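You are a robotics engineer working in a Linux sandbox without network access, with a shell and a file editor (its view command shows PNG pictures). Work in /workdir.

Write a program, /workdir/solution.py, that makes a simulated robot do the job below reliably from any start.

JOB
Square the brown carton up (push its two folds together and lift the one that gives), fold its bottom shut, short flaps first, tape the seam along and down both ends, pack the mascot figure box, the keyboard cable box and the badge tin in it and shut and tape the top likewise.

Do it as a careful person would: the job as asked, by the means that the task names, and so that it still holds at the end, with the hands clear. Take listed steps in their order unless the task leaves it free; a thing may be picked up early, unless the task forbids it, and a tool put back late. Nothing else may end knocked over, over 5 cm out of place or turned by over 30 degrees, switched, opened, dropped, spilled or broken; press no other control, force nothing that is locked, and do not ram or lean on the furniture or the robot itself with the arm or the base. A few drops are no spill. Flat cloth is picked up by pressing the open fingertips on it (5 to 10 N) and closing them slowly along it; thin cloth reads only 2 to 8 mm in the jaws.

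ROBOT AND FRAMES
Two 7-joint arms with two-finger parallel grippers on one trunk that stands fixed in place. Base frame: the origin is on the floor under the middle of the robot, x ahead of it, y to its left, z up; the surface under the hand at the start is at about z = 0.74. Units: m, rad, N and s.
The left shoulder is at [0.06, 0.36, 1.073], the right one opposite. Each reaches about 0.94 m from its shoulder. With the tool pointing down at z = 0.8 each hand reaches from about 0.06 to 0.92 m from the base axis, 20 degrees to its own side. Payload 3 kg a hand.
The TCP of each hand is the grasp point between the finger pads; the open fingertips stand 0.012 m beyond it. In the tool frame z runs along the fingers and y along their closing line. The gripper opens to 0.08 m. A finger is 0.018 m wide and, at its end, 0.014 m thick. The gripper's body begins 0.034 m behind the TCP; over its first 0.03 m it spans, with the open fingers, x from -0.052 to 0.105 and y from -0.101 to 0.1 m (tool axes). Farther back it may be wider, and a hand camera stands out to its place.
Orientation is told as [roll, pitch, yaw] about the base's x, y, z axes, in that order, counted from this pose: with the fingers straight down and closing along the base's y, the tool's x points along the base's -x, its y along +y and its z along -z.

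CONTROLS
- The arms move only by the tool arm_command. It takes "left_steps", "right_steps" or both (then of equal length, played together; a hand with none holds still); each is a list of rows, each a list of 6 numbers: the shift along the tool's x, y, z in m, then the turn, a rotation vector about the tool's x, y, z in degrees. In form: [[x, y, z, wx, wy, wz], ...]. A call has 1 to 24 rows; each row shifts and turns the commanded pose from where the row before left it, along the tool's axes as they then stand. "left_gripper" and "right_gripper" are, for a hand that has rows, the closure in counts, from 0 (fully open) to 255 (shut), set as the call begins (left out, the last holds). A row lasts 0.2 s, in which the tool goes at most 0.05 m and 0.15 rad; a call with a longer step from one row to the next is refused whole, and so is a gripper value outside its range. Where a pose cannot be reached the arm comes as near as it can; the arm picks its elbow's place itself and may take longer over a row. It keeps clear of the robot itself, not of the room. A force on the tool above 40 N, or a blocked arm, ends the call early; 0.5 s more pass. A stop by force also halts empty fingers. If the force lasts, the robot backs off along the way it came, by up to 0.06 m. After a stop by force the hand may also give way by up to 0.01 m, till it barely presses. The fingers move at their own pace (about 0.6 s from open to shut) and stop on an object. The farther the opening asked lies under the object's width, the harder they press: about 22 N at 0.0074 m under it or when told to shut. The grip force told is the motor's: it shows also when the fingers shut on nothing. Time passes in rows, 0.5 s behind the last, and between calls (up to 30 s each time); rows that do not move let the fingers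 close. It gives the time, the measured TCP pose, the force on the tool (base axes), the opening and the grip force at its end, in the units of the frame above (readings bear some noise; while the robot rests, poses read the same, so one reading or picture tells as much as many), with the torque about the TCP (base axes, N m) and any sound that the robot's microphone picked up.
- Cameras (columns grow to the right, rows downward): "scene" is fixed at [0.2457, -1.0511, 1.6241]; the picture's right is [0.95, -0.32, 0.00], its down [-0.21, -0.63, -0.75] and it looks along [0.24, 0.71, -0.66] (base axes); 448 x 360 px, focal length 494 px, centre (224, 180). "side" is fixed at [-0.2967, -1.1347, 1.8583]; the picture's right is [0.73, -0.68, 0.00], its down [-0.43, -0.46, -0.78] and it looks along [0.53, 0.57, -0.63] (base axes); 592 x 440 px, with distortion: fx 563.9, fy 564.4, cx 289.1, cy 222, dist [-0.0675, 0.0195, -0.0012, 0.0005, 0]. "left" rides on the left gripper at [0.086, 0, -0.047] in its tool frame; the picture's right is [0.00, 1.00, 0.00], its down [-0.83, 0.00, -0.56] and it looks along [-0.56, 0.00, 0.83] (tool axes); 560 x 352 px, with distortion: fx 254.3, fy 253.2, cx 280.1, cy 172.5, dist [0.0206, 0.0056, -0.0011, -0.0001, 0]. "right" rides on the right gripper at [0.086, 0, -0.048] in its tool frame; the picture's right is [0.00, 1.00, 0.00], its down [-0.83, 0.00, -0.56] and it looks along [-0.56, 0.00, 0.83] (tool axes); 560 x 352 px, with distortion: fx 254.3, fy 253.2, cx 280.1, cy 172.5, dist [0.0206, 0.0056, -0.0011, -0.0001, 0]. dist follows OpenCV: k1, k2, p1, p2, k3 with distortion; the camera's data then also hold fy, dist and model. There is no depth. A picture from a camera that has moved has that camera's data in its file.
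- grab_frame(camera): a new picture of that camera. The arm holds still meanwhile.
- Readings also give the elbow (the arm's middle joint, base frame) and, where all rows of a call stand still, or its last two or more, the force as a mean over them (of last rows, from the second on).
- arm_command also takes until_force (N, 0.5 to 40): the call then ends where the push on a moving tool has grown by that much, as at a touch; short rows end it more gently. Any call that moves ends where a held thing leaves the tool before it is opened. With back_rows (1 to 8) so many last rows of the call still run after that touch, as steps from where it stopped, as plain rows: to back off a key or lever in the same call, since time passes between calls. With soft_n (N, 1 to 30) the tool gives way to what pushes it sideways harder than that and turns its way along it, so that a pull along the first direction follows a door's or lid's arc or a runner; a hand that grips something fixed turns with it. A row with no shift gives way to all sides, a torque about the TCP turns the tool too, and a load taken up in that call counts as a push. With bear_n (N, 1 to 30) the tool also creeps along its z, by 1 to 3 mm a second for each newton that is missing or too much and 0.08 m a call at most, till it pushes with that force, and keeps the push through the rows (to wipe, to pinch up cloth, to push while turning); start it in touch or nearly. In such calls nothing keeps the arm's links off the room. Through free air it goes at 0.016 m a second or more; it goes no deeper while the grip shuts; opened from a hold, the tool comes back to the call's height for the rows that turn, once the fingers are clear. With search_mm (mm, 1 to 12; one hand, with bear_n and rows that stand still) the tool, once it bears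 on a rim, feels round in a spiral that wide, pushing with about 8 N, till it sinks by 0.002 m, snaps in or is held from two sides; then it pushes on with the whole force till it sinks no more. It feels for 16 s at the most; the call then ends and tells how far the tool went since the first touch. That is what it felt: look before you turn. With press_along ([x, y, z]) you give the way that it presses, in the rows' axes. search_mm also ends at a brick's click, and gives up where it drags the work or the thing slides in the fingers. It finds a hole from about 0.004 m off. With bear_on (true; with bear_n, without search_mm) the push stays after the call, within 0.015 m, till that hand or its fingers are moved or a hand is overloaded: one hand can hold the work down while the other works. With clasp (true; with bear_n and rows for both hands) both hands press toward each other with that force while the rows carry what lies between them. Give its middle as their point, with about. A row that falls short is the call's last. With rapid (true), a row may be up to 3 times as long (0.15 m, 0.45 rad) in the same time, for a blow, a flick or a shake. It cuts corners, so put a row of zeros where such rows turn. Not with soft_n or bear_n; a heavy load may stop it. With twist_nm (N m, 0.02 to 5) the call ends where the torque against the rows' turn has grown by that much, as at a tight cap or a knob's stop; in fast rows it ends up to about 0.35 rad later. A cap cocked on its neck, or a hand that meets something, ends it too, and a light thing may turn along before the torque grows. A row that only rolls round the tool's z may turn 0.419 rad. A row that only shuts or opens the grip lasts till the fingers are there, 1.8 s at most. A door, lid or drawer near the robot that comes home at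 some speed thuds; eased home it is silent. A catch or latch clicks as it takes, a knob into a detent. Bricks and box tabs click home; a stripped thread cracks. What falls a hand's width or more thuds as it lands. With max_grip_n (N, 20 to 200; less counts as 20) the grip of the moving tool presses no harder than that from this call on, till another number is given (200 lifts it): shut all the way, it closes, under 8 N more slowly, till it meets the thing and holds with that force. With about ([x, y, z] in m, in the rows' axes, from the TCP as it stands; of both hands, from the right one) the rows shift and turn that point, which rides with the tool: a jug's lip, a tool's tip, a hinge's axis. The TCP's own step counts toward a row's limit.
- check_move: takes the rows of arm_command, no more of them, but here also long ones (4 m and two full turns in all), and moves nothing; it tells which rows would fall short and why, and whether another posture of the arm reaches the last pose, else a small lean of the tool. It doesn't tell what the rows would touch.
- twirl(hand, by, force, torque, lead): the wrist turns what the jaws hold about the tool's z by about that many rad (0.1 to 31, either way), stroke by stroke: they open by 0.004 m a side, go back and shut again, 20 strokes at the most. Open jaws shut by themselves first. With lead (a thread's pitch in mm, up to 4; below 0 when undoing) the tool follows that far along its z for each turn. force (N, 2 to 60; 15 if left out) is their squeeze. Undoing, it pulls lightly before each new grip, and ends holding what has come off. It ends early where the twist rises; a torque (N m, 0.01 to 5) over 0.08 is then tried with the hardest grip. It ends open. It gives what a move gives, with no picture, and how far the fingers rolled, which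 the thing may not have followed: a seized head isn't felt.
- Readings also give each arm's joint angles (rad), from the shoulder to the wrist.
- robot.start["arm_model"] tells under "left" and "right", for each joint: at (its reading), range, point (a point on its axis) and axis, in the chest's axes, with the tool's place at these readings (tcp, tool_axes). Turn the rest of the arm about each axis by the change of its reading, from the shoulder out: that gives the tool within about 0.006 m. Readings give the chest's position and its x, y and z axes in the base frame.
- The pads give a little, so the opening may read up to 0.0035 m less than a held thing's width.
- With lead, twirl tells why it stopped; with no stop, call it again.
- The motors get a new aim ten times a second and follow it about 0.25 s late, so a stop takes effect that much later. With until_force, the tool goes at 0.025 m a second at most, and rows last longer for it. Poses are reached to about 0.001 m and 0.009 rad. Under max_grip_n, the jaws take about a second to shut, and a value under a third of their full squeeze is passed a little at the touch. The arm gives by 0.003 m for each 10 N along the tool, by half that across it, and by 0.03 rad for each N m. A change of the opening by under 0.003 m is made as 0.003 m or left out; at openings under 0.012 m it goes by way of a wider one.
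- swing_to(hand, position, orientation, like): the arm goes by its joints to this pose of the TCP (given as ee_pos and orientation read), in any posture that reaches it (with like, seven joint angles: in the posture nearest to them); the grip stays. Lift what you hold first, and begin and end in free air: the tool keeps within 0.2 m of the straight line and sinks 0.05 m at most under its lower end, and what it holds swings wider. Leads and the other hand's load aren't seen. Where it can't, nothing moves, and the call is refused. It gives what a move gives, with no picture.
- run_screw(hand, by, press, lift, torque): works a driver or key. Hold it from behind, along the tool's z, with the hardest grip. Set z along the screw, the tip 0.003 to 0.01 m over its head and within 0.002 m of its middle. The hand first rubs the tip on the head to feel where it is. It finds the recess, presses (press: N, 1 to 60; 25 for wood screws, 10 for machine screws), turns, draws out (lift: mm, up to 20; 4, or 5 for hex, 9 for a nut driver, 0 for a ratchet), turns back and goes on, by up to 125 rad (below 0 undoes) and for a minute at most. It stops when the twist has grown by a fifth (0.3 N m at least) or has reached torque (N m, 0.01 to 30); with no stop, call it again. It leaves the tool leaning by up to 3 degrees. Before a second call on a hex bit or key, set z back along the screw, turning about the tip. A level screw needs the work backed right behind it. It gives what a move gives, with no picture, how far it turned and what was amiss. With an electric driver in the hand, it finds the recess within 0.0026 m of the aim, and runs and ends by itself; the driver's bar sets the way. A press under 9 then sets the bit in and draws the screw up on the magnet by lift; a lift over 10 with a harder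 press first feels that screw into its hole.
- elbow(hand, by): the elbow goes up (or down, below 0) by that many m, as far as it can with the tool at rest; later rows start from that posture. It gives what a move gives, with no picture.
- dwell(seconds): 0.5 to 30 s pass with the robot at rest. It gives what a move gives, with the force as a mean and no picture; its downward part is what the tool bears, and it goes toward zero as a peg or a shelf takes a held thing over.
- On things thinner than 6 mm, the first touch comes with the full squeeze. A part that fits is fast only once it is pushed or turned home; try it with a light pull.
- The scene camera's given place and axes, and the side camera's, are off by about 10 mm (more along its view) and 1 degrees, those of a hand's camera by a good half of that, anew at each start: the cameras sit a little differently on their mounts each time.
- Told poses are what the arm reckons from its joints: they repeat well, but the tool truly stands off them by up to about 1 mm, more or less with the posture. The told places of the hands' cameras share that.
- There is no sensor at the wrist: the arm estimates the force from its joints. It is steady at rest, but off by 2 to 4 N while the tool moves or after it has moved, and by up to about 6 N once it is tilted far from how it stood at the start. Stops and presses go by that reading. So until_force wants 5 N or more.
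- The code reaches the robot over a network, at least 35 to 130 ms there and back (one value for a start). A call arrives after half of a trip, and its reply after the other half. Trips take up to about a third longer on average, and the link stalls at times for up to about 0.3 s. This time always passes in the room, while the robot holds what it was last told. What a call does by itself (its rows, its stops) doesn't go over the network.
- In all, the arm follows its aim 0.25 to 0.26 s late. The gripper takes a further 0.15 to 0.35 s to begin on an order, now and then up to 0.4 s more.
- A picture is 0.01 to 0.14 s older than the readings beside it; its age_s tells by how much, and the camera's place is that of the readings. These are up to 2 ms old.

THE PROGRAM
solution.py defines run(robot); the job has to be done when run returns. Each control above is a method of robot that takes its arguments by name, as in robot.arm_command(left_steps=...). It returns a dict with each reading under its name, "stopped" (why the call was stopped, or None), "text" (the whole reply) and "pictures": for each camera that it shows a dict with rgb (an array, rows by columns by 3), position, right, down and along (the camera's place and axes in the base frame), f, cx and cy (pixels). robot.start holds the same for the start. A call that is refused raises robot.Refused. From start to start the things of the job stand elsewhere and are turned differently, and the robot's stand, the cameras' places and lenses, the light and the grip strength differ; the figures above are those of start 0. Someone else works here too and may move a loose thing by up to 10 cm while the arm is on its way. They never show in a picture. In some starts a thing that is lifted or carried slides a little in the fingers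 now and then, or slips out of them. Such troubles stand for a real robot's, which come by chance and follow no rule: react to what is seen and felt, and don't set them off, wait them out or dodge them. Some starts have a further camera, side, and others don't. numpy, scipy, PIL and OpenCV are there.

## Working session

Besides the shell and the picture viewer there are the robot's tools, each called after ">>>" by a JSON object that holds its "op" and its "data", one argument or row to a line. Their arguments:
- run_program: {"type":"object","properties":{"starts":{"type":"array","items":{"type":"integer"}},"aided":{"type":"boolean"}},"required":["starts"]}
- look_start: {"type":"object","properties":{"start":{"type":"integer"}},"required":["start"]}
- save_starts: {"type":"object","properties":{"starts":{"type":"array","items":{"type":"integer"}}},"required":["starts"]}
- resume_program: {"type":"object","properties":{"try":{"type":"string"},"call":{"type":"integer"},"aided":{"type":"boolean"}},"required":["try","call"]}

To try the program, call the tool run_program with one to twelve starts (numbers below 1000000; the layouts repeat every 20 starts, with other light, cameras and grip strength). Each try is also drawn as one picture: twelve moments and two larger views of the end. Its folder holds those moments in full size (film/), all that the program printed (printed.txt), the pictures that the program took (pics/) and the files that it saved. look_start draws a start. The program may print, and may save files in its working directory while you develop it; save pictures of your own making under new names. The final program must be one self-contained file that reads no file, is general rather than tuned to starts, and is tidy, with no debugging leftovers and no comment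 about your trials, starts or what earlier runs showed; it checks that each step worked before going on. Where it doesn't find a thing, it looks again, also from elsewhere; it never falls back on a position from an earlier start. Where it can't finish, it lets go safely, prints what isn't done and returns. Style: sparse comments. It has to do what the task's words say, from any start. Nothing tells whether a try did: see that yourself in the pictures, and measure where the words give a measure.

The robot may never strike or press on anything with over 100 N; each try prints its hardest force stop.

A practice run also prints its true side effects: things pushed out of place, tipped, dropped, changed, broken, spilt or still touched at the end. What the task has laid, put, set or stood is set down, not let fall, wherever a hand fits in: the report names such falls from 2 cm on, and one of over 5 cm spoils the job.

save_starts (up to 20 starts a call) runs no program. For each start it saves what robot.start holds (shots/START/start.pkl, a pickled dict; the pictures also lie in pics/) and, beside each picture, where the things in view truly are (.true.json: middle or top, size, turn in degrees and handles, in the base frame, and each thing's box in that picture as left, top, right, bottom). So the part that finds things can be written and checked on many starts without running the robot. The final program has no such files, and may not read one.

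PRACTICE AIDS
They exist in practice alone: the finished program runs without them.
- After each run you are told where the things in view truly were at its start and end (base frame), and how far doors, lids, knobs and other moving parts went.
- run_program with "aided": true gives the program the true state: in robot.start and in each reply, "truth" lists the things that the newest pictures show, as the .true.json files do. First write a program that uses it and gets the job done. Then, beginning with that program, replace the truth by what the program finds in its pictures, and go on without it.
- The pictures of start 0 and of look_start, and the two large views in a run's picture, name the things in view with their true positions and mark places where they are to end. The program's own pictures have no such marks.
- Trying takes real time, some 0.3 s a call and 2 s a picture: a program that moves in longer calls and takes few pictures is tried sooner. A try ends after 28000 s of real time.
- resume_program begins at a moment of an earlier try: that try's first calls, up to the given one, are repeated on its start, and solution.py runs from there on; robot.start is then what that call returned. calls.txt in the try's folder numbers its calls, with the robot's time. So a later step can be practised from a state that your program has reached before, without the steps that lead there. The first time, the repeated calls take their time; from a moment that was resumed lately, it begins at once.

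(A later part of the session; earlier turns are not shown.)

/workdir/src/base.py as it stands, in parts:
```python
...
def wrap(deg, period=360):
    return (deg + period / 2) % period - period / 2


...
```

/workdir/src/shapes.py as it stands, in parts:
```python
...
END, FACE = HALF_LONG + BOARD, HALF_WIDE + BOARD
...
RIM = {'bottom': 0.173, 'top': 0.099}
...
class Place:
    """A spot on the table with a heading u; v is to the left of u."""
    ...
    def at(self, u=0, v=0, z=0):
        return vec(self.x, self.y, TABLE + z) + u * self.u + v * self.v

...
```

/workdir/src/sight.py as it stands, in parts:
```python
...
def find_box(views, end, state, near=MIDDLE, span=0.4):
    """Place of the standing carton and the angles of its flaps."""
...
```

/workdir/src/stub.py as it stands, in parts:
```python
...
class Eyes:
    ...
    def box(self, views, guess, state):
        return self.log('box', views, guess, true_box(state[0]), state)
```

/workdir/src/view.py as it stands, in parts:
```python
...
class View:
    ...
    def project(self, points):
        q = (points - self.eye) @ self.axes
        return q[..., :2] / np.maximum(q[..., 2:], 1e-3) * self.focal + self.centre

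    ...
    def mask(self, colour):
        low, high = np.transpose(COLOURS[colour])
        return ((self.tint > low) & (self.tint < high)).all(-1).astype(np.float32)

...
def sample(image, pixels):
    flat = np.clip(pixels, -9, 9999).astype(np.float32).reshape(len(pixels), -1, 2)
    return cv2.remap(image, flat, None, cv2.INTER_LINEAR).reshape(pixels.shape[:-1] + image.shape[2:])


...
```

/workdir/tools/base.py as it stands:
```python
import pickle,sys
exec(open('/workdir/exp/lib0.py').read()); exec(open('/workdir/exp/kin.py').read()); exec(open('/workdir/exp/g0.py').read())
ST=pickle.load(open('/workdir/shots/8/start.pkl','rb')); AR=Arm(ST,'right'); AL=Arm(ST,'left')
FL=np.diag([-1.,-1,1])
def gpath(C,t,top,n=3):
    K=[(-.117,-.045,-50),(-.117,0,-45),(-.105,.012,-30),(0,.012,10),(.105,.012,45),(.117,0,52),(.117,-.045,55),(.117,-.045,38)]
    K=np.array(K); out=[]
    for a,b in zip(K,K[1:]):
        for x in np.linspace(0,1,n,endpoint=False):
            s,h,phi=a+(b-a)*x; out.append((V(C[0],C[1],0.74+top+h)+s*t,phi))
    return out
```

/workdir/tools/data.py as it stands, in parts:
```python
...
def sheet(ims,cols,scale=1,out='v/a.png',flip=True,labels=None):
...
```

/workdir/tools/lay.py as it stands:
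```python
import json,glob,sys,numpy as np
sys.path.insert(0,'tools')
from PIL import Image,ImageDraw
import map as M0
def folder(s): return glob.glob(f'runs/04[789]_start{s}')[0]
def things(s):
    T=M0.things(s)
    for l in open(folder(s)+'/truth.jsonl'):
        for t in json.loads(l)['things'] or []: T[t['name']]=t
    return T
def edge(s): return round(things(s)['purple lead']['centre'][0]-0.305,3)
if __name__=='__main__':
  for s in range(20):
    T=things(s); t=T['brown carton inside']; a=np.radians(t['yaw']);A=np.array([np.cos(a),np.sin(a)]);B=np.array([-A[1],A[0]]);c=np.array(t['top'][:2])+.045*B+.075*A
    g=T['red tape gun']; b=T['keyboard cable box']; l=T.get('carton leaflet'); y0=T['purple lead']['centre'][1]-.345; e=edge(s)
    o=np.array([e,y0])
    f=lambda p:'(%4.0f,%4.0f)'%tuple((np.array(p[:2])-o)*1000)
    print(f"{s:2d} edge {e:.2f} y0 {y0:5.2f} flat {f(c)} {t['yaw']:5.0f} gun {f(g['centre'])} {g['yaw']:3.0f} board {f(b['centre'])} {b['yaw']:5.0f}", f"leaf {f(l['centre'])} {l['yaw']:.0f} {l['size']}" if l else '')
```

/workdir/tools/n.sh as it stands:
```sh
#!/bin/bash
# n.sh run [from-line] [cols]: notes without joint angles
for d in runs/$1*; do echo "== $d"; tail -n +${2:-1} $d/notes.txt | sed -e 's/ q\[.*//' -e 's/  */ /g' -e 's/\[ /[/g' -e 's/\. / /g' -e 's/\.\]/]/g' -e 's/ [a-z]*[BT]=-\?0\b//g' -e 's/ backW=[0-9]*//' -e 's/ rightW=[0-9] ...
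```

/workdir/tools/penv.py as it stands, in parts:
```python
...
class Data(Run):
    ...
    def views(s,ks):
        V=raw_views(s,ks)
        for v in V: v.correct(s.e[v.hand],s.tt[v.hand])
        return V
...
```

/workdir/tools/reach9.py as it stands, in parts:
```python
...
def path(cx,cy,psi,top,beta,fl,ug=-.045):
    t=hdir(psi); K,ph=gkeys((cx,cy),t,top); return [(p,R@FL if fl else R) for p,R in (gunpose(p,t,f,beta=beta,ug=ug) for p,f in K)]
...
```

View /workdir/v/a.png

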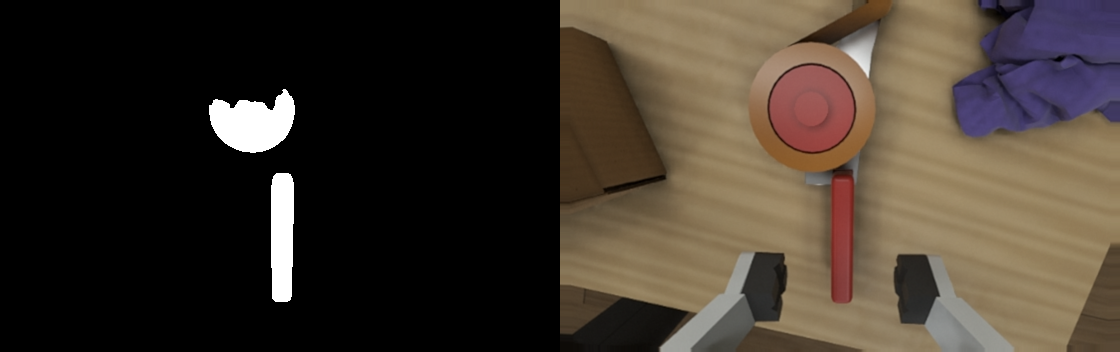

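```bash
cd /workdir && ls runs/069_start0/pics | tail -12; cat > /tmp/g.py <<'E'
exec(open('tools/penv.py').read())
fs=[glob.glob(f'runs/069_start0/pics/{k}_right.png')[0] for k in (126,131)]
sheet([cv2.imread(f)[...,::-1] for f in fs],2,flip=False)
E
python3 /tmp/g.py; grep -n "lifted\|hung\|back " runs/071_start*/notes.txt | cut -c1-120 | grep -v "^.*lifted \[.*\] \[.*\] |" | head -60
```

```text
163_scene.json
163_scene.png
165_scene.json
165_scene.png
167_scene.json
167_scene.png
169_scene.json
169_scene.png
171_scene.json
171_scene.png
172_left.json
172_left.png
runs/071_start0/notes.txt:29:140 lifted [-3.8  1.2] [-352.3   14.4   97.7] 21.800  | t=218 F[-1. -0.  0.][-2.  0. -4.] C
runs/071_start0/notes.txt:30:143 hung [-3.4  2.3] [-195.6    9.6  226.5] 21.800  | t=224 F[1. 0. 0.][-2.  1. -4.] C[0.43
runs/071_start0/notes.txt:44:177 back [-3.3  0.2] [-360.1   20.9   90.3] 21.800  | t=269 F[-0.  2.  2.][-3.  1. -4.] C[0
runs/071_start0/notes.txt:50:213 lifted [-3.8  0.2] [-357.9   18.2   97.7] 21.800  | t=332 F[-0. -0.  0.][-1. -0. -4.] C
runs/071_start0/notes.txt:51:216 hung [-3.6  2.2] [-195.4   10.5  225.5] 21.800  | t=338 F[-1. -1.  0.][-3.  0. -5.] C[0
runs/071_start0/notes.txt:65:250 back [-3.2  0. ] [-363.7   24.    87.1] 21.800  | t=382 F[-0.  0.  0.][ 0.  0. -4.] C[0
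runs/071_start0/notes.txt:99:428 lifted [ 0.8 -0. ] [-358.1   20.    85.5] 21.800  | t=697 F[ 0.  1. -0.][-2. -0. -4.] C
runs/071_start0/notes.txt:100:431 hung [-0.1  2.7] [-196.7   -0.8  151. ] 21.800  | t=703 F[-1.  0. -0.][-2. -2. -4.] C[
runs/071_start0/notes.txt:114:465 back [ 0.1 -0.5] [-365.9   25.6   87.7] 21.800  | t=749 F[ 0. -0.  0.][-0.  0. -4.] C[
runs/071_start0/notes.txt:120:501 lifted [-1.3  1. ] [-366.8   16.6   91.9] 21.800  | t=812 F[-1.  0.  2.][-2. -0. -5.] 
runs/071_start0/notes.txt:121:504 hung [-2.2  1.8] [-194.9    6.4  151.8] 21.800  | t=818 F[ 1. -1.  0.][-2.  0. -3.] C[
runs/071_start0/notes.txt:135:538 back [-2.5 -0.3] [-373.6   23.6   90.2] 21.800  | t=863 F[-0.  0.  0.][-2. -0. -3.] C[
runs/071_start1/notes.txt:23:109 lifted [-4.2  0.9] [-373.   -12.9   99.2] 21.800  | t=176 F[1. 0. 2.][ 0. -1. -6.] C[0.
runs/071_start1/notes.txt:24:112 hung [-2.2  1.5] [-193.6    5.5  227.5] 22.100  | t=182 F[ 2. -1.  2.][-1.  0. -5.] C[0
runs/071_start1/notes.txt:38:146 back [-3.8  1.9] [-373.6  -12.1   93.7] 22.100  | t=226 F[-0. -2.  3.][ 0. -2. -4.] C[0
runs/071_start1/notes.txt:44:182 lifted [-3.5  1.4] [-378.5  -11.7   96.7] 21.800  | t=288 F[-1. -0.  1.][-1.  0. -7.] C
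runs/071_start1/notes.txt:45:185 hung [5.  2.1] [-194.9  -14.8  227.4] 21.800  | t=294 F[0. 1. 3.][-2.  1. -5.] C[0.614,
runs/071_start1/notes.txt:59:219 back [3.8 2.3] [-379.7  -10.1   91.8] 22.100  | t=338 F[-0. -0.  2.][ 0.  0. -6.] C[0.6
runs/071_start1/notes.txt:93:395 lifted [-3.4  1.7] [-408.3    9.1   98.9] 21.800  | t=644 F[-1.  1.  4.][-1. -0. -6.] C
runs/071_start1/notes.txt:94:398 hung [-1.4  0.9] [-192.     5.   154.2] 22.100  | t=651 F[1. 1. 3.][-1.  1. -6.] C[0.48
runs/071_start1/notes.txt:108:432 back [-2.1  1.2] [-412.1   12.1   90.5] 22.100  | t=695 F[-0.  1.  2.][ 0. -1. -7.] C[
runs/071_start15/notes.txt:31:149 lifted [-4.6  0.9] [-335.4  119.4  100.7] 22.000  | t=234 F[ 1. -1.  1.][ 2.  1. -5.] 
runs/071_start15/notes.txt:32:152 hung [-1.8  1.6] [-194.7    5.6  225.8] 22.000  | t=240 F[ 0. -0.  2.][ 2.  2. -6.] C[
runs/071_start15/notes.txt:46:186 back [-3.5  1.8] [-336.4  120.    93.6] 22.000  | t=284 F[ 0. -0.  0.][ 0.  3. -4.] C[
runs/071_start15/notes.txt:52:222 lifted [-3.3  1.7] [-345.6  122.4   97. ] 22.000  | t=344 F[ 0. -1. -0.][ 2.  2. -6.] 
runs/071_start15/notes.txt:53:225 hung [-2.5  1.6] [-194.5    5.8  226.5] 22.000  | t=351 F[ 1. -1. -1.][ 3.  2. -6.] C[
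runs/071_start15/notes.txt:67:259 back [-1.8  0.8] [-349.6  125.7   88. ] 22.000  | t=394 F[ 1. -2.  1.][ 1.  2. -4.] C[
runs/071_start15/notes.txt:101:437 lifted [-3.8  1.3] [-366.   137.5   98.3] 22.000  | t=698 F[ 2. -2. -0.][ 2.  2. -4.]
runs/071_start15/notes.txt:102:440 hung [-2.5  2.4] [-196.     6.6  151.1] 22.000  | t=704 F[ 0. -1.  1.][ 1.  2. -6.] C
runs/071_start15/notes.txt:116:474 back [-3.2  0.8] [-371.4  142.8   90.4] 22.000  | t=748 F[-0. -1.  1.][ 1.  3. -4.] C
runs/071_start2/notes.txt:25:117 lifted [-3.3 -0.1] [-271.5   70.6   99.1] 22.000  | t=184 F[-0. -1.  1.][-0. -2. -4.] C
runs/071_start2/notes.txt:26:120 hung [-3.2  2.9] [-198.    8.  225.] 22.000  | t=191 F[ 1. -1.  0.][-0. -0. -5.] C[0.43
runs/071_start2/notes.txt:40:154 back [-3.9  1.3] [-277.1   71.2   91.7] 22.000  | t=236 F[ 0. -1.  0.][-1.  0. -4.] C[0
runs/071_start2/notes.txt:46:190 lifted [-2.8  0.8] [-276.    70.1   96.2] 22.000  | t=296 F[ 1. -2. -1.][ 0.  1. -6.] C
runs/071_start2/notes.txt:47:193 hung [-3.  2.] [-195.8    7.4  225.8] 22.000  | t=303 F[ 1. -1. -0.][-1. -2. -4.] C[0.5
runs/071_start2/notes.txt:61:227 back [-1.2  1.2] [-280.7   72.9   84.7] 22.000  | t=347 F[ 0. -2.  0.][ 1.  0. -4.] C[0
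runs/071_start2/notes.txt:95:403 lifted [-3.1 -0. ] [-327.    65.8   95.7] 22.000  | t=645 F[ 1. -2.  0.][ 1. -1. -6.] C
runs/071_start2/notes.txt:96:406 hung [-4.  2.] [-196.1   11.1  151.4] 22.000  | t=652 F[ 1. -2. -0.][ 1. -0. -4.] C[0.4
runs/071_start2/notes.txt:110:440 back [-3.4  1.1] [-330.5   69.4   87. ] 22.000  | t=696 F[-1. -2. -1.][ 1. -1. -4.] C[
runs/071_start7/notes.txt:27:132 lifted [2.5 2.8] [-358.2   18.9   80.5] 22.000  | t=201 F[ 1. -2. -1.][ 0. -1. -7.] C[0
runs/071_start7/notes.txt:28:135 hung [2.1 1.9] [-195.3   -6.6  226.1] 22.000  | t=208 F[ 0. -2. -1.][-1. -3. -9.] C[0.4
runs/071_start7/notes.txt:42:169 back [3.  1.5] [-367.4   22.    86.8] 22.000  | t=252 F[ 1. -1. -0.][-0. -2. -6.] C[0.4
runs/071_start7/notes.txt:48:205 lifted [2.6 1.6] [-367.7   22.2   79.3] 22.000  | t=314 F[-1.  1.  0.][ 1. -1. -8.] C[0
runs/071_start7/notes.txt:49:208 hung [1.4 2. ] [-195.3   -5.   226. ] 22.000  | t=320 F[0. 1. 1.][-1. -1. -7.] C[0.564,
runs/071_start7/notes.txt:63:242 back [3.5 0.4] [-375.4   26.9   82.8] 22.000  | t=364 F[ 0. -0. -1.][-2. -1. -6.] C[0.5
runs/071_start7/notes.txt:99:444 lifted [3.6 1.7] [-368.2   24.9   77.1] 22.000  | t=708 F[-0. -1.  3.][-0. -1. -7.] C[0
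runs/071_start7/notes.txt:100:447 hung [0.9 1.9] [-196.1   -3.5  152.1] 22.000  | t=714 F[-1.  0.  3.][-1. -2. -6.] C[0.
runs/071_start7/notes.txt:114:481 back [1.8 0.9] [-376.2   26.9   87.2] 22.000  | t=759 F[-0. -1.  1.][ 0. -3. -6.] C[0.
```

View /workdir/v/a.png

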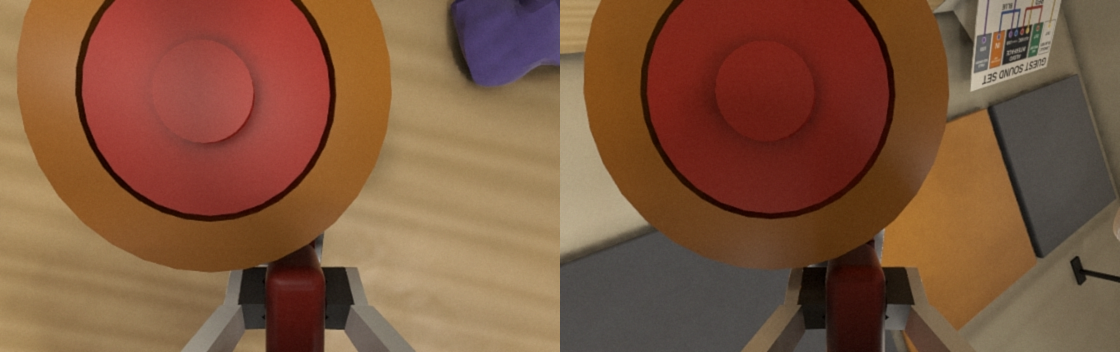

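```bash
cd /workdir && cat > /tmp/h.py <<'E'
exec(open('tools/penv.py').read())
ims=[]
def unrolled(box,rim,s,v):
    top=rim+.006; a=np.clip(s,-END,END)
    return box.at()+a[...,None]*box.u+v[...,None]*box.v+(top-np.abs(s-a))[...,None]*Z
for d in sorted(glob.glob('runs/071_*')):
    R=Data(os.path.basename(d))
    for kind,ks,guess,found,*m in R.looks:
        if kind=='box' and m[0][1]=='shut' and m[0][0]=='bottom':
            V=R.views(ks); r=find_box(V,*m[0],Place(*guess),.12); box=r[0]; box=Place(box.x,box.y,90+wrap(box.yaw-90,180))
            s,v=np.meshgrid(np.arange(-.2,.2,.0015),np.arange(-.06,.06,.0015)); P=unrolled(box,RIM[m[0][0]],s,v)
            for w in V:
                px=w.project(P); im=sample(w.rgb,px); ims.append(np.vstack([im,np.dstack([sample(w.mask('orange'),px)*255]*3)[20:60]]))
sheet(ims,4,flip=False)
E
python3 /tmp/h.py
```

```text
(no output)
```

View /workdir/v/a.png

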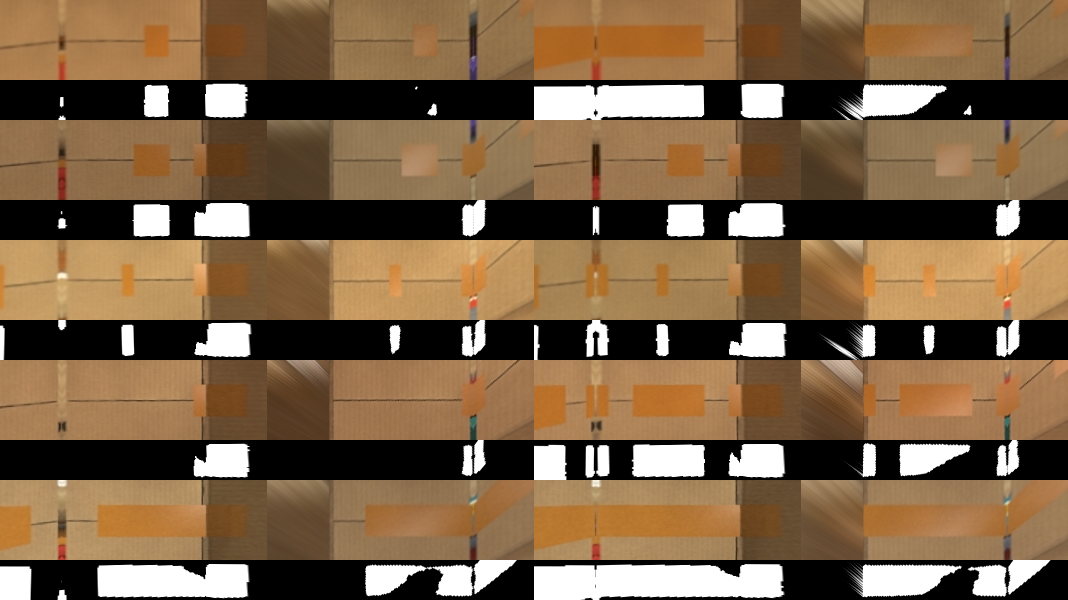

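```bash
cd /workdir && tools/n.sh 072 1 130; grep -n "roll(" runs/072_start0/solution.py | tail -16; cat runs/072_start0/printed.txt | tail -5; sed -n 1,200p tools/mock.py
```

```text
== runs/072_start0
148 held [0.2 -0.7 7.7] | t=233 F[-1 2 14][-2 1 -4] C[0.438, -0.283, 0.866] -57.0 90 backB=90 backT=1 frontB=90 frontT=1 leftB=90 
149 [-0.137, -0.042, -48.0] [0.5 -1 -0.1] 21.800 | t=235 F[-2 0 14][-3 0 -4] C[0.438, -0.283, 0.866] -57.0 90 backB=90 backT=1 fro
150 [-0.114, -0.042, -48.0] rip [1.6 -4.3 1.3] 22.200 | t=236 F[-4 4 16][2 -7 -4] C[0.438, -0.283, 0.866] -57.0 90 backB=90 backT=
151 [-0.114, -0.006, -48.0] rip [1 -2.5 0.2] 23.000 | t=238 F[-4 4 15][0 -3 -6] C[0.438, -0.283, 0.866] -57.0 90 backB=90 backT=1 
152 [-0.114, 0.001, -42.0] [1.1 -2 0.5] 23.000 | t=240 F[-4 4 15][-0 -2 -3] C[0.438, -0.283, 0.866] -57.0 90 backB=90 backT=1 fron
153 [-0.111, 0.0045, -30.0] rip [0.5 -0.8 0.8] 21.800 | t=243 F[-3 3 14][0 -1 -1] C[0.438, -0.283, 0.866] -57.0 90 backB=90 backT=
154 [-0.106, 0.005, -22.0] [0.8 -0.4 0.4] 21.800 | t=246 F[-3 3 14][-2 0 1] C[0.438, -0.283, 0.866] -57.0 90 backB=90 backT=1 fron
155 [-0.09, 0.004, -18.0] rip [0.9 -1 1 ] 22.200 | t=247 F[-3 3 14][-0 -0 2] C[0.438, -0.283, 0.866] -57.0 90 backB=90 backT=1 fro
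156 [-0.05, 0.004, -18.0] rip [0.2 -0.4 1.1] 22.200 | t=249 F[-3 3 14][-1 0 2] C[0.438, -0.283, 0.866] -57.0 90 backB=90 backT=1 f
157 g [-3.7 1.1] [-43.5 1.5 188 ] 22.200 | t=249 F[-3 3 14][-1 0 2] C[0.438, -0.283, 0.866] -57.0 90 backB=90 backT=1 frontB=90 fr
159 [-0.03, 0.004, -18.0] rip [0.2 -1.2 1.1] 22.200 | t=253 F[-2 3 10][-2 -1 4] C[0.438, -0.283, 0.866] -57.0 90 backB=90 backT=1 
160 [-0.03, 0.012, -18.0] [1.1 0.1 -0.9] 21.800 | t=253 F[-2 3 10][-2 -0 -5] C[0.438, -0.283, 0.866] -57.0 90 backB=90 backT=1 fro
161 [-0.03, 0.018, -18.0] [0.6 -0.3 0.6] 21.800 | t=254 F[-2 3 10][-1 1 -5] C[0.438, -0.283, 0.866] -57.0 90 backB=90 backT=1 fron
162 [-0.03, 0.024, -18.0] [0.5 0.2 -0.3] 21.800 | t=255 F[-2 3 10][-3 1 -6] C[0.438, -0.283, 0.866] -57.0 90 backB=90 backT=1 fron
163 [-0.03, 0.03, -18.0] [0.2 -0.7 -0 ] 21.800 | t=256 F[-2 2 9][-1 0 -5] C[0.438, -0.283, 0.866] -57.0 90 backB=90 backT=1 frontB
164 [-0.03, 0.036, -18.0] [0.4 0.1 0.2] 21.800 | t=257 F[-2 2 10][-0 -1 -5] C[0.438, -0.283, 0.866] -57.0 90 backB=90 backT=1 fron
165 [-0.03, 0.042, -18.0] [1 -0.8 0.6] 21.800 | t=258 F[-2 2 9][-2 1 -5] C[0.438, -0.283, 0.866] -57.0 90 backB=90 backT=1 frontB=
166 [-0.03, 0.048, -18.0] [0.8 -0.4 0.2] 21.800 | t=258 F[-2 3 10][-3 1 -4] C[0.438, -0.283, 0.866] -57.0 90 backB=90 backT=1 fron
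167 [-0.03, 0.054, -18.0] [0.7 -0.3 -0.1] 21.800 | t=259 F[-2 3 10][-2 0 -6] C[0.438, -0.283, 0.866] -57.0 90 backB=90 backT=1 fro
168 [-0.03, 0.06, -18.0] [0.4 -0.6 0.3] 21.800 | t=260 F[-2 2 9][-2 -1 -6] C[0.438, -0.283, 0.866] -57.0 90 backB=90 backT=1 front
169 [-0.03, 0.066, -18.0] [0.8 -0.4 0.9] 21.800 | t=261 F[-2 3 10][-4 1 -5] C[0.438, -0.283, 0.866] -57.0 90 backB=90 backT=1 fron
170 [-0.03, 0.072, -18.0] [0.3 -1.2 0.6] 21.800 | t=262 F[-2 2 9][-2 1 -5] C[0.438, -0.283, 0.866] -57.0 90 backB=90 backT=1 front
171 [-0.03, 0.078, -18.0] [0.5 -0.8 0.8] 21.800 | t=262 F[-2 3 10][-3 0 -4] C[0.438, -0.283, 0.866] -57.0 90 backB=90 backT=1 fron
172 [-0.03, 0.084, -18.0] [0.5 -0.5 -0 ] 21.800 | t=263 F[-2 3 10][-2 -0 -7] C[0.438, -0.283, 0.866] -57.0 90 backB=90 backT=1 fro
174 [-0.04, 0.02, -18.0] [0.6 -1.1 0.3] 21.800 | t=265 F[-2 2 10][-3 1 -4] C[0.438, -0.283, 0.866] -57.0 90 backB=90 backT=1 front
175 [-0.04, 0.004, -18.0] [0.9 -0.3 2.4] 21.800 | t=266 F[-2 2 10][-2 -1 4] C[0.438, -0.283, 0.866] -57.0 90 backB=90 backT=1 fron
176 [-0.005, 0.004, -18.0] rip [0 -1.2 1.7] 21.800 | t=267 F[-1 1 8][-0 -1 4] C[0.438, -0.283, 0.866] -57.0 90 backB=90 backT=1 fr
177 [-0.005, 0.006, -34.0] [0.7 -1.2 0.8] 21.800 | t=270 F[-1 3 10][-2 1 -2] C[0.438, -0.283, 0.866] -57.0 90 backB=90 backT=1 fro
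178 [-0.005, 0.006, -38.0] [0.3 -1.1 0.7] 21.800 | t=271 F[-2 3 10][-2 2 -1] C[0.438, -0.283, 0.866] -57.0 90 backB=90 backT=1 fro
179 [-0.005, 0.012, -38.0] [0.4 0 0.8] 21.800 | t=272 F[-1 2 9][-4 1 -4] C[0.438, -0.283, 0.866] -57.0 90 backB=90 backT=1 frontB=
180 [-0.005, 0.016, -38.0] [-0.1 -1.1 0.3] 21.800 | t=272 F[-2 2 10][-2 -0 -5] C[0.438, -0.283, 0.866] -57.0 90 backB=90 backT=1 f
181 [-0.005, 0.02, -38.0] [0.1 -1.2 0.3] 21.800 | t=273 F[-2 2 9][-0 0 -5] C[0.438, -0.283, 0.866] -57.0 90 backB=90 backT=1 front
182 [-0.005, 0.024, -38.0] [0.5 -0.8 0.4] 21.800 | t=274 F[-2 2 10][-3 -0 -4] C[0.438, -0.283, 0.866] -57.0 90 backB=90 backT=1 fr
183 [-0.005, 0.028, -38.0] [0.4 -0.4 0.9] 21.800 | t=275 F[-2 2 9][-1 1 -4] C[0.438, -0.283, 0.866] -57.0 90 backB=90 backT=1 fron
184 [-0.005, 0.032, -38.0] [0.5 -0.4 0.8] 21.800 | t=276 F[-2 2 10][-2 1 -5] C[0.438, -0.283, 0.866] -57.0 90 backB=90 backT=1 fro
185 [-0.005, 0.036, -38.0] [0.1 -0.6 0.3] 21.800 | t=276 F[-1 2 9][-2 1 -5] C[0.438, -0.283, 0.866] -57.0 90 backB=90 backT=1 fron
186 [-0.005, 0.04, -38.0] [0.6 -1.2 0.6] 21.800 | t=277 F[-2 2 9][-2 -0 -5] C[0.438, -0.283, 0.866] -57.0 90 backB=90 backT=1 fron
187 [-0.005, 0.044, -38.0] [0.6 -0.7 1 ] 21.800 | t=278 F[-1 2 9][-2 0 -5] C[0.438, -0.283, 0.866] -57.0 90 backB=90 backT=1 front
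188 [-0.005, 0.048, -38.0] [0.5 -0.6 0.6] 21.800 | t=279 F[-2 2 9][-3 0 -5] C[0.438, -0.283, 0.866] -57.0 90 backB=90 backT=1 fron
189 [-0.005, 0.052, -38.0] [0.4 -0.5 1.1] 21.800 | t=280 F[-2 2 10][-2 1 -6] C[0.438, -0.283, 0.866] -57.0 90 backB=90 backT=1 fro
190 [-0.005, 0.056, -38.0] [0.2 -0.6 1.2] 21.800 | t=281 F[-2 2 10][-4 1 -4] C[0.438, -0.283, 0.866] -57.0 90 backB=90 backT=1 fro
191 [-0.005, 0.06, -38.0] [0.8 -0.7 1.3] 21.800 | t=281 F[-2 3 10][-2 1 -4] C[0.438, -0.283, 0.866] -57.0 90 backB=90 backT=1 fron
192 [-0.005, 0.064, -38.0] [0.7 -0.7 0.7] 21.800 | t=282 F[-1 2 9][-2 2 -4] C[0.438, -0.283, 0.866] -57.0 90 backB=90 backT=1 fron
193 [-0.005, 0.068, -38.0] [0.4 -1 1.1] 21.800 | t=283 F[-1 2 10][-2 2 -4] C[0.438, -0.283, 0.866] -57.0 90 backB=90 backT=1 front
194 [-0.005, 0.072, -38.0] [0.4 -0.6 0.8] 21.800 | t=284 F[-2 2 9][-2 2 -5] C[0.438, -0.283, 0.866] -57.0 90 backB=90 backT=1 fron
195 [-0.005, 0.076, -38.0] [0.1 -1.6 1.3] 21.800 | t=285 F[-2 2 10][-2 2 -5] C[0.438, -0.283, 0.866] -57.0 90 backB=90 backT=1 fro
196 [-0.005, 0.08, -38.0] [0.1 -1.5 1 ] 21.800 | t=286 F[-1 2 9][-2 0 -6] C[0.438, -0.283, 0.866] -57.0 90 backB=90 backT=1 frontB
197 [-0.005, 0.084, -38.0] [0.5 -0.9 0.9] 21.800 | t=286 F[-1 2 9][-2 0 -6] C[0.438, -0.283, 0.866] -57.0 90 backB=90 backT=1 fron
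198 [-0.005, 0.088, -38.0] [0.3 -0.7 1.5] 21.800 | t=287 F[-1 2 10][-3 1 -6] C[0.438, -0.283, 0.866] -57.0 90 backB=90 backT=1 fro
200 [-0.015, 0.02, -18.0] [0.7 -1.1 1.4] 21.800 | t=289 F[-1 2 9][-1 1 -3] C[0.438, -0.283, 0.866] -57.0 90 backB=90 backT=1 front
201 [-0.015, 0.004, -18.0] rip [0.9 -1.1 2.8] 21.800 | t=290 F[-2 3 10][-2 1 2] C[0.438, -0.283, 0.866] -57.0 90 backB=90 backT=1 
202 [0.015, 0.004, -18.0] rip [-0.1 -1.5 2.5] 21.800 | t=291 F[-1 2 9][-0 -2 2] C[0.438, -0.283, 0.866] -57.0 90 backB=90 backT=1 
203 [0.015, 0.018, -38.0] [0.6 -1.4 1.2] 21.800 | t=293 F[-2 2 10][-2 2 -4] C[0.438, -0.283, 0.866] -57.0 90 backB=90 backT=1 fron
204 [0.02, 0.018, -38.0] [0.1 -0.6 1.5] 21.800 | t=294 F[-1 2 9][-1 2 -5] C[0.438, -0.283, 0.866] -57.0 90 backB=90 backT=1 frontB
205 [0.025, 0.018, -38.0] [-0.1 -0.7 1.2] 21.800 | t=295 F[-1 2 9][-1 0 -5] C[0.438, -0.283, 0.866] -57.0 90 backB=90 backT=1 fron
206 [0.03, 0.018, -38.0] [0.6 -1.1 1.5] 21.800 | t=296 F[-1 2 9][0 0 -4] C[0.438, -0.283, 0.866] -57.0 90 backB=90 backT=1 frontB=
207 [0.035, 0.018, -38.0] [1.3 -0.7 1.7] 21.800 | t=297 F[-1 2 9][-2 0 -4] C[0.438, -0.283, 0.866] -57.0 90 backB=90 backT=1 front
208 [0.04, 0.018, -38.0] [0.5 -0.5 1 ] 21.800 | t=298 F[-1 2 9][-2 2 -4] C[0.438, -0.283, 0.866] -57.0 90 backB=90 backT=1 frontB=
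209 [0.045, 0.018, -38.0] [-0.3 -0.7 1.7] 21.800 | t=298 F[-2 2 10][-1 1 -5] C[0.438, -0.283, 0.866] -57.0 90 backB=90 backT=1 fro
210 [0.05, 0.018, -38.0] [1 -0.7 1.3] 21.800 | t=299 F[-1 2 10][-2 0 -4] C[0.438, -0.283, 0.866] -57.0 90 backB=90 backT=1 frontB=
211 [0.055, 0.018, -38.0] [1.4 -0.6 1.8] 21.800 | t=300 F[-1 2 10][-2 -0 -5] C[0.438, -0.283, 0.866] -57.0 90 backB=90 backT=1 fro
212 [0.055, 0.022, -39.6] [0.9 -0.9 0.9] 21.800 | t=301 F[-1 2 10][-2 0 -3] C[0.438, -0.283, 0.866] -57.0 90 backB=90 backT=1 fron
213 [0.055, 0.026, -41.2] [0.5 -0.4 1.2] 21.800 | t=302 F[-2 3 11][-2 3 -4] C[0.438, -0.283, 0.866] -57.0 90 backB=90 backT=1 fron
214 [0.055, 0.03, -42.8] [0.7 -0.7 1.5] 21.800 | t=303 F[-2 2 10][-2 2 -4] C[0.438, -0.283, 0.866] -57.0 90 backB=90 backT=1 front
215 [0.055, 0.034, -44.4] [0.9 -1.3 1.3] 21.800 | t=304 F[-1 2 10][-2 1 -4] C[0.438, -0.283, 0.866] -57.0 90 backB=90 backT=1 fron
216 [0.055, 0.038, -46.0] [1.1 -1.5 1 ] 21.800 | t=304 F[-1 2 10][-2 2 -3] C[0.438, -0.283, 0.866] -57.0 90 backB=90 backT=1 front
217 [0.055, 0.042, -47.6] [0.4 -0.4 0.6] 21.800 | t=305 F[-2 3 10][-3 3 -2] C[0.438, -0.283, 0.866] -57.0 90 backB=90 backT=1 fron
218 [0.055, 0.046, -49.2] [0.7 -0.7 1.6] 21.800 | t=306 F[-2 3 10][-3 2 -4] C[0.438, -0.283, 0.866] -57.0 90 backB=90 backT=1 fron
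219 [0.055, 0.05, -50.8] [0.9 -0.9 0.7] 21.800 | t=307 F[-2 2 10][-3 1 -5] C[0.438, -0.283, 0.866] -57.0 90 backB=90 backT=1 front
220 [0.055, 0.054, -52.4] [1 -0.7 1.1] 22.200 | t=308 F[-2 3 10][-2 1 -6] C[0.438, -0.283, 0.866] -57.0 90 backB=90 backT=1 frontB
221 [0.055, 0.058, -54.0] [0.9 -0.3 0.7] 22.600 | t=308 F[-2 3 10][-2 0 -7] C[0.438, -0.283, 0.866] -57.0 90 backB=90 backT=1 fron
222 [0.055, 0.062, -55.6] [0.5 -0.7 0.4] 23.000 | t=309 F[-2 2 9][-2 0 -6] C[0.438, -0.283, 0.866] -57.0 90 backB=90 backT=1 front
223 [0.055, 0.066, -57.2] [0.5 -1 1.1] 23.800 | t=310 F[-2 4 10][-2 2 -6] C[0.438, -0.283, 0.866] -57.0 90 backB=90 backT=1 frontB
224 [0.055, 0.07, -58.8] [0.7 -0.8 1.1] 24.200 | t=311 F[-2 2 10][-1 2 -8] C[0.438, -0.283, 0.866] -57.0 90 backB=90 backT=1 front
225 [0.055, 0.074, -60.4] [0.8 -1.1 1 ] 24.600 | t=312 F[-2 3 10][-2 1 -6] C[0.438, -0.283, 0.866] -57.0 90 backB=90 backT=1 front
226 [0.055, 0.078, -62.0] [0.9 -1.2 1.4] 25.000 | t=313 F[-2 2 10][-1 1 -7] C[0.438, -0.283, 0.866] -57.0 90 backB=90 backT=1 fron
227 [0.055, 0.082, -63.6] [1.2 -0.5 0.8] 25.400 | t=313 F[-2 2 10][-1 1 -8] C[0.438, -0.283, 0.866] -57.0 90 backB=90 backT=1 fron
228 [0.055, 0.086, -65.2] [0.3 -1.1 1.3] 26.100 | t=314 F[-1 2 9][-1 1 -6] C[0.438, -0.283, 0.866] -57.0 90 backB=90 backT=1 front
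230 [-0.19, 0.05, -20.0] snap [1.2 -1.4 0.2] 21.800 | t=318 F[-1 2 10][-2 1 -3] C[0.438, -0.283, 0.866] -57.0 90 backB=90 backT=1 
994:    roll(0.008, (-0.114, -0.006, -48))
995:    roll(0.004, (-0.114, 0.001, -42))
996:    roll(0.004, (-0.111, 0.0045, -30))
997:    roll(0.004, (-0.106, 0.005, -22))
998:    roll(0.006, (-0.09, 0.004, -18))
999:    roll(0.006, (-0.05, 0.004, -18)); self.gun_state('g')
1001:    roll(0.012, (-0.03, 0.004, -18))
1004:        if roll(0.012, (-0.03, h, -18)): break
1006:    roll(.02, (-.04, .02, -18)); roll(.006, (-.04, .004, -18)); roll(.012, (-.005, .004, -18))
1007:    roll(.012, (-.005, .006, -34)); roll(.012, (-.005, .006, -38))
1009:        if roll(0.012, (-0.005, h, -38)): break
1011:    roll(.02, (-.015, .02, -18)); roll(.006, (-.015, .004, -18)); roll(.012, (.015, .004, -18))
1012:    roll(.012, (.015, .018, -38))
1014:        if roll(0.012, (s, .018, -38)): break
1017:            if roll(0.012, (s, h, -38 - (h - .018) * 400)): break
1019:    roll(0.03, (0.02, 0.06, -40), HOVER)
"""mock.py mainfile starts... : dry run, prints plan and least clearances per step"""
import sys,pickle,inspect; sys.path.insert(0,'tools')
import lay
exec(open('tools/emu.py').read()+open(sys.argv[1]).read())
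np.set_printoptions(precision=2,suppress=True,linewidth=170)
OUT=[];JOB=[]
def note(tag,*a):
    if tag in('home','taping','stand','flip','slide','TROUBLE'): OUT.append(tag+' '+' '.join(f'({x.x:.2f},{x.y:.2f},{x.yaw:.0f})' if isinstance(x,Place) else f'{x*1e3:.0f}' if isinstance(x,(float,np.floating)) else str(x) for x in a))
def pic(*a): pass
Job.gun_state=lambda *a: None
def _take(*a): pass
class Eyes:
    def __init__(s,arms): pass
    def shoot(s,*h): return []
    def calibrate(s,v): pass
    def everything(s,v):
        T=lay.things(S); e=lay.edge(S); y0=T['purple lead']['centre'][1]-.345; P=lambda t:Place(*t['centre'][:2],t['yaw'])
        t=T['brown carton inside']; l=T.get('carton leaflet'); leaf=P(l) if l else Place(e+.505,y0-.22,-90)
        return Place(*t['top'][:2],t['yaw']).moved(.075,.045),P(T['red tape gun']),{n:(P(T[n]),sz,.006) for n,sz in ITEMS.items()},P(T['keyboard cable box']),leaf.moved(0,-.0965),e
    def flat(s,v,g): return g
    def gun(s,v,g): return g
    def item(s,n,v,g): return g
    def box(s,v,g,st): return g
    def __getattr__(s,n): return lambda *a,**k: True
def stack():
    f=sys._getframe(1); o=[]
    while f:
        if hasattr(Job,f.f_code.co_name) and f.f_code.co_name!='run': o.append(f.f_code.co_name)
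        f=f.f_back
    return o
import os; V=os.environ.get('V'); OFF=len((open('src/base.py').read()+open('src/shapes.py').read()).split('\n'))-1
def where():
    f=sys._getframe(1); o=[]
    while f:
        if hasattr(Job,f.f_code.co_name) and f.f_code.co_name!='run': o.append(f'{f.f_code.co_name}:{f.f_lineno-OFF}')
        f=f.f_back
    return '<'.join(o[:2])
FLAGS={}
def flag(what,v,more): FLAGS.setdefault(where()+' '+what,[]).append((v,S,more))
class Robot:
    class Refused(Exception): pass
    def __init__(s):
        s.start=pickle.load(open(f'shots/{S}/start.pkl','rb')); s.o={k:v for k,v in s.start.items() if k!='pictures'}; s.o['stopped']=None; s.rows=0; s.calls=0; s.gaps={}; s.q={h:vec(*s.o[h+'_joint angles'])[None] for h in HANDS}; s.lim={}; s.near={}
    def put(s,h,p,R):
        s.o[h+'_ee_pos']=list(p); s.o[h+'_orientation']=list(Rotation.from_matrix(R@DOWN).as_euler('xyz'))
        J=JOB[0]
        if J.gun:
            st=stack(); pts=hand_points((p,R))
            g=[distance(pts,[o]).min() for o in J.solids()]+[pts[:,2].min()-TABLE+.02]; i=int(np.argmin(g)); k=st[0] if st else '?'
            nm=(['handle','roll','nose','tray','leaf']+[n[:4] for n in J.items]+['table'])[i]
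            if not(k in('lay_strip','fetch_gun') and i<3) and (k,nm) not in (('take_gun','handle'),('return_gun','handle')) and not (k=='pick' and nm==list(J.items)[0][:4]) and g[i]<s.gaps.get(k,(1,))[0]: s.gaps[k]=g[i],h[0]+':'+nm+(f'{p.round(2)}{R[2,0]:.2f}' if g[i]<0 else '')
    def arm_command(s,**a):
        s.calls+=1; n=max(len(a.get(h+'_steps',[])) for h in HANDS); QQ={}; k=(stack()+['?'])[0]
        for h in HANDS:
            p=vec(*s.o[h+'_ee_pos']); R=Rotation.from_euler('xyz',s.o[h+'_orientation']).as_matrix()@DOWN; path=[]
            for r in a.get(h+'_steps',[]):
                assert np.linalg.norm(r[:3])<=.05 and np.radians(np.linalg.norm(r[3:]))<=.15
                p=p+R@r[:3]; R=R@Rotation.from_rotvec(r[3:],degrees=True).as_matrix(); s.put(h,p,R); path.append((p,R))
            QQ[h]=s.q[h].repeat(n,0)
            if path:
                Q,_,E=follow(ARM[h],s.q[h],path); m,j=margins(ARM[h],Q,E); QQ[h]=Q[0]; s.q[h]=Q[:,-1]
                if m[0]<s.lim.get(k,(9,))[0]: s.lim[k]=m[0],f'{h[0]}q{j[0]}'
                if m[0]<.12: flag(f'{h[0]} q{j[0]}',m[0],f'{Q[0,0]}->{Q[0,-1]} {p}')
                if m[0]<-.5: s.reset(h,p,R)
                s.o[h+'_joint angles']=list(s.q[h][0])
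                g=to_body(ARM[h],Q[0]).min()
                if g<s.near.get(k,(9,))[0]: s.near[k]=g,h[0]+'body'
            if h+'_gripper' in a: s.o[h+'_width']=max(.08*(1-a[h+'_gripper']/255),{'take_gun':.022,'pick':.051}.get(k,0))
        g=between_arms(QQ['left'],QQ['right']).min()
        if g<s.near.get(k,(9,))[0]: s.near[k]=g,'arms'
        if g<0: flag('arms',g,f"{s.q['left'][0]} {s.q['right'][0]}")
        s.rows+=n; return dict(s.o)
    def reset(s,h,p,R,like=EASY):
        q=ARM[h].postures(p,R)
        if len(q): s.q[h]=q[np.linalg.norm(q-like,axis=1).argmin()][None]; s.o[h+'_joint angles']=list(s.q[h][0])
    def elbow(s,hand,by):
        A=ARM[hand]; q=s.q[hand]; p,R,P=A.fk(q[0]); z0=P[3,2]
        for i in range(60):
            J,_,_,P=jacv(A,q); N=np.linalg.svd(J[0])[2][-1]; d=jacv(A,q+.01*N)[3][0,3]-P[0,3]; sg=np.sign(d[2]*by) if i else (np.sign(d[2]*by) if abs(d[2])>3e-4 else np.sign(d[1]*SIDE[hand]))
            if i and sg*N@last<0 and (by>0): break
            if i and by<0: sg=np.sign(N@last)
            last=sg*N; q=follow(A,q+.04*last,[(p,R)])[0][:,0]
            if abs(P[0,3,2]-z0)>=abs(by): break
        s.q[hand]=q; s.o[hand+'_joint angles']=list(q[0]); return dict(s.o)
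    def check_move(s,**a): return {}
    def swing_to(s,hand,position,orientation,like):
        pose=vec(*position),Rotation.from_euler('xyz',orientation).as_matrix()@DOWN; s.put(hand,*pose); q0=s.q[hand]; s.reset(hand,*pose,vec(*like)); s.calls+=4
        Q=q0+np.linspace(0,1,12)[:,None]*(s.q[hand]-q0); tcp=jacv(ARM[hand],Q)[1]; o=s.q['left' if hand=='right' else 'right'].repeat(12,0)
        dev=np.linalg.norm(tcp-np.linspace(tcp[0],tcp[-1],12),axis=1).max(); sink=min(tcp[0,2],tcp[-1,2])-tcp[:,2].min(); g=between_arms(*((Q,o) if hand=='left' else (o,Q))).min()
        if np.linalg.norm(tcp[-1]-pose[0])>.01: dev=9
        if dev>.18 or sink>.045 or g<0: flag('swing '+hand[0],-max(dev-.18,sink-.045,-g),f'dev{dev:.2f} sink{sink:.2f} gap{g:.2f} {q0[0]}->{s.q[hand][0]}')
        if os.environ.get('W') and os.environ['W'] in where(): print(S,where(),hand,s.q[hand][0])
        return dict(s.o)
MOCK=True
import collections
TRUTH=collections.defaultdict(lambda:dict(centre=[0,0,0],yaw=0,tilt=0))
for S in map(int,sys.argv[2:] or range(20)):
    OUT.clear(); JOB.clear(); r=Robot(); run(r)
    if V!='0': print(S,f'{r.rows*.2+r.calls*.65:.0f}s',*OUT,'|',*[f'{k}={g*1e3:.0f}{n}' for k,(g,n) in r.gaps.items() if g<.008],'|',*[f'{k}={g*1e3:.0f}{n}' for k,(g,n) in r.near.items() if g<.015 and n!='arms'])
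pickle.dump(FLAGS,open(f'/tmp/flags{os.environ.get("J",0)}.pkl','wb'))
```

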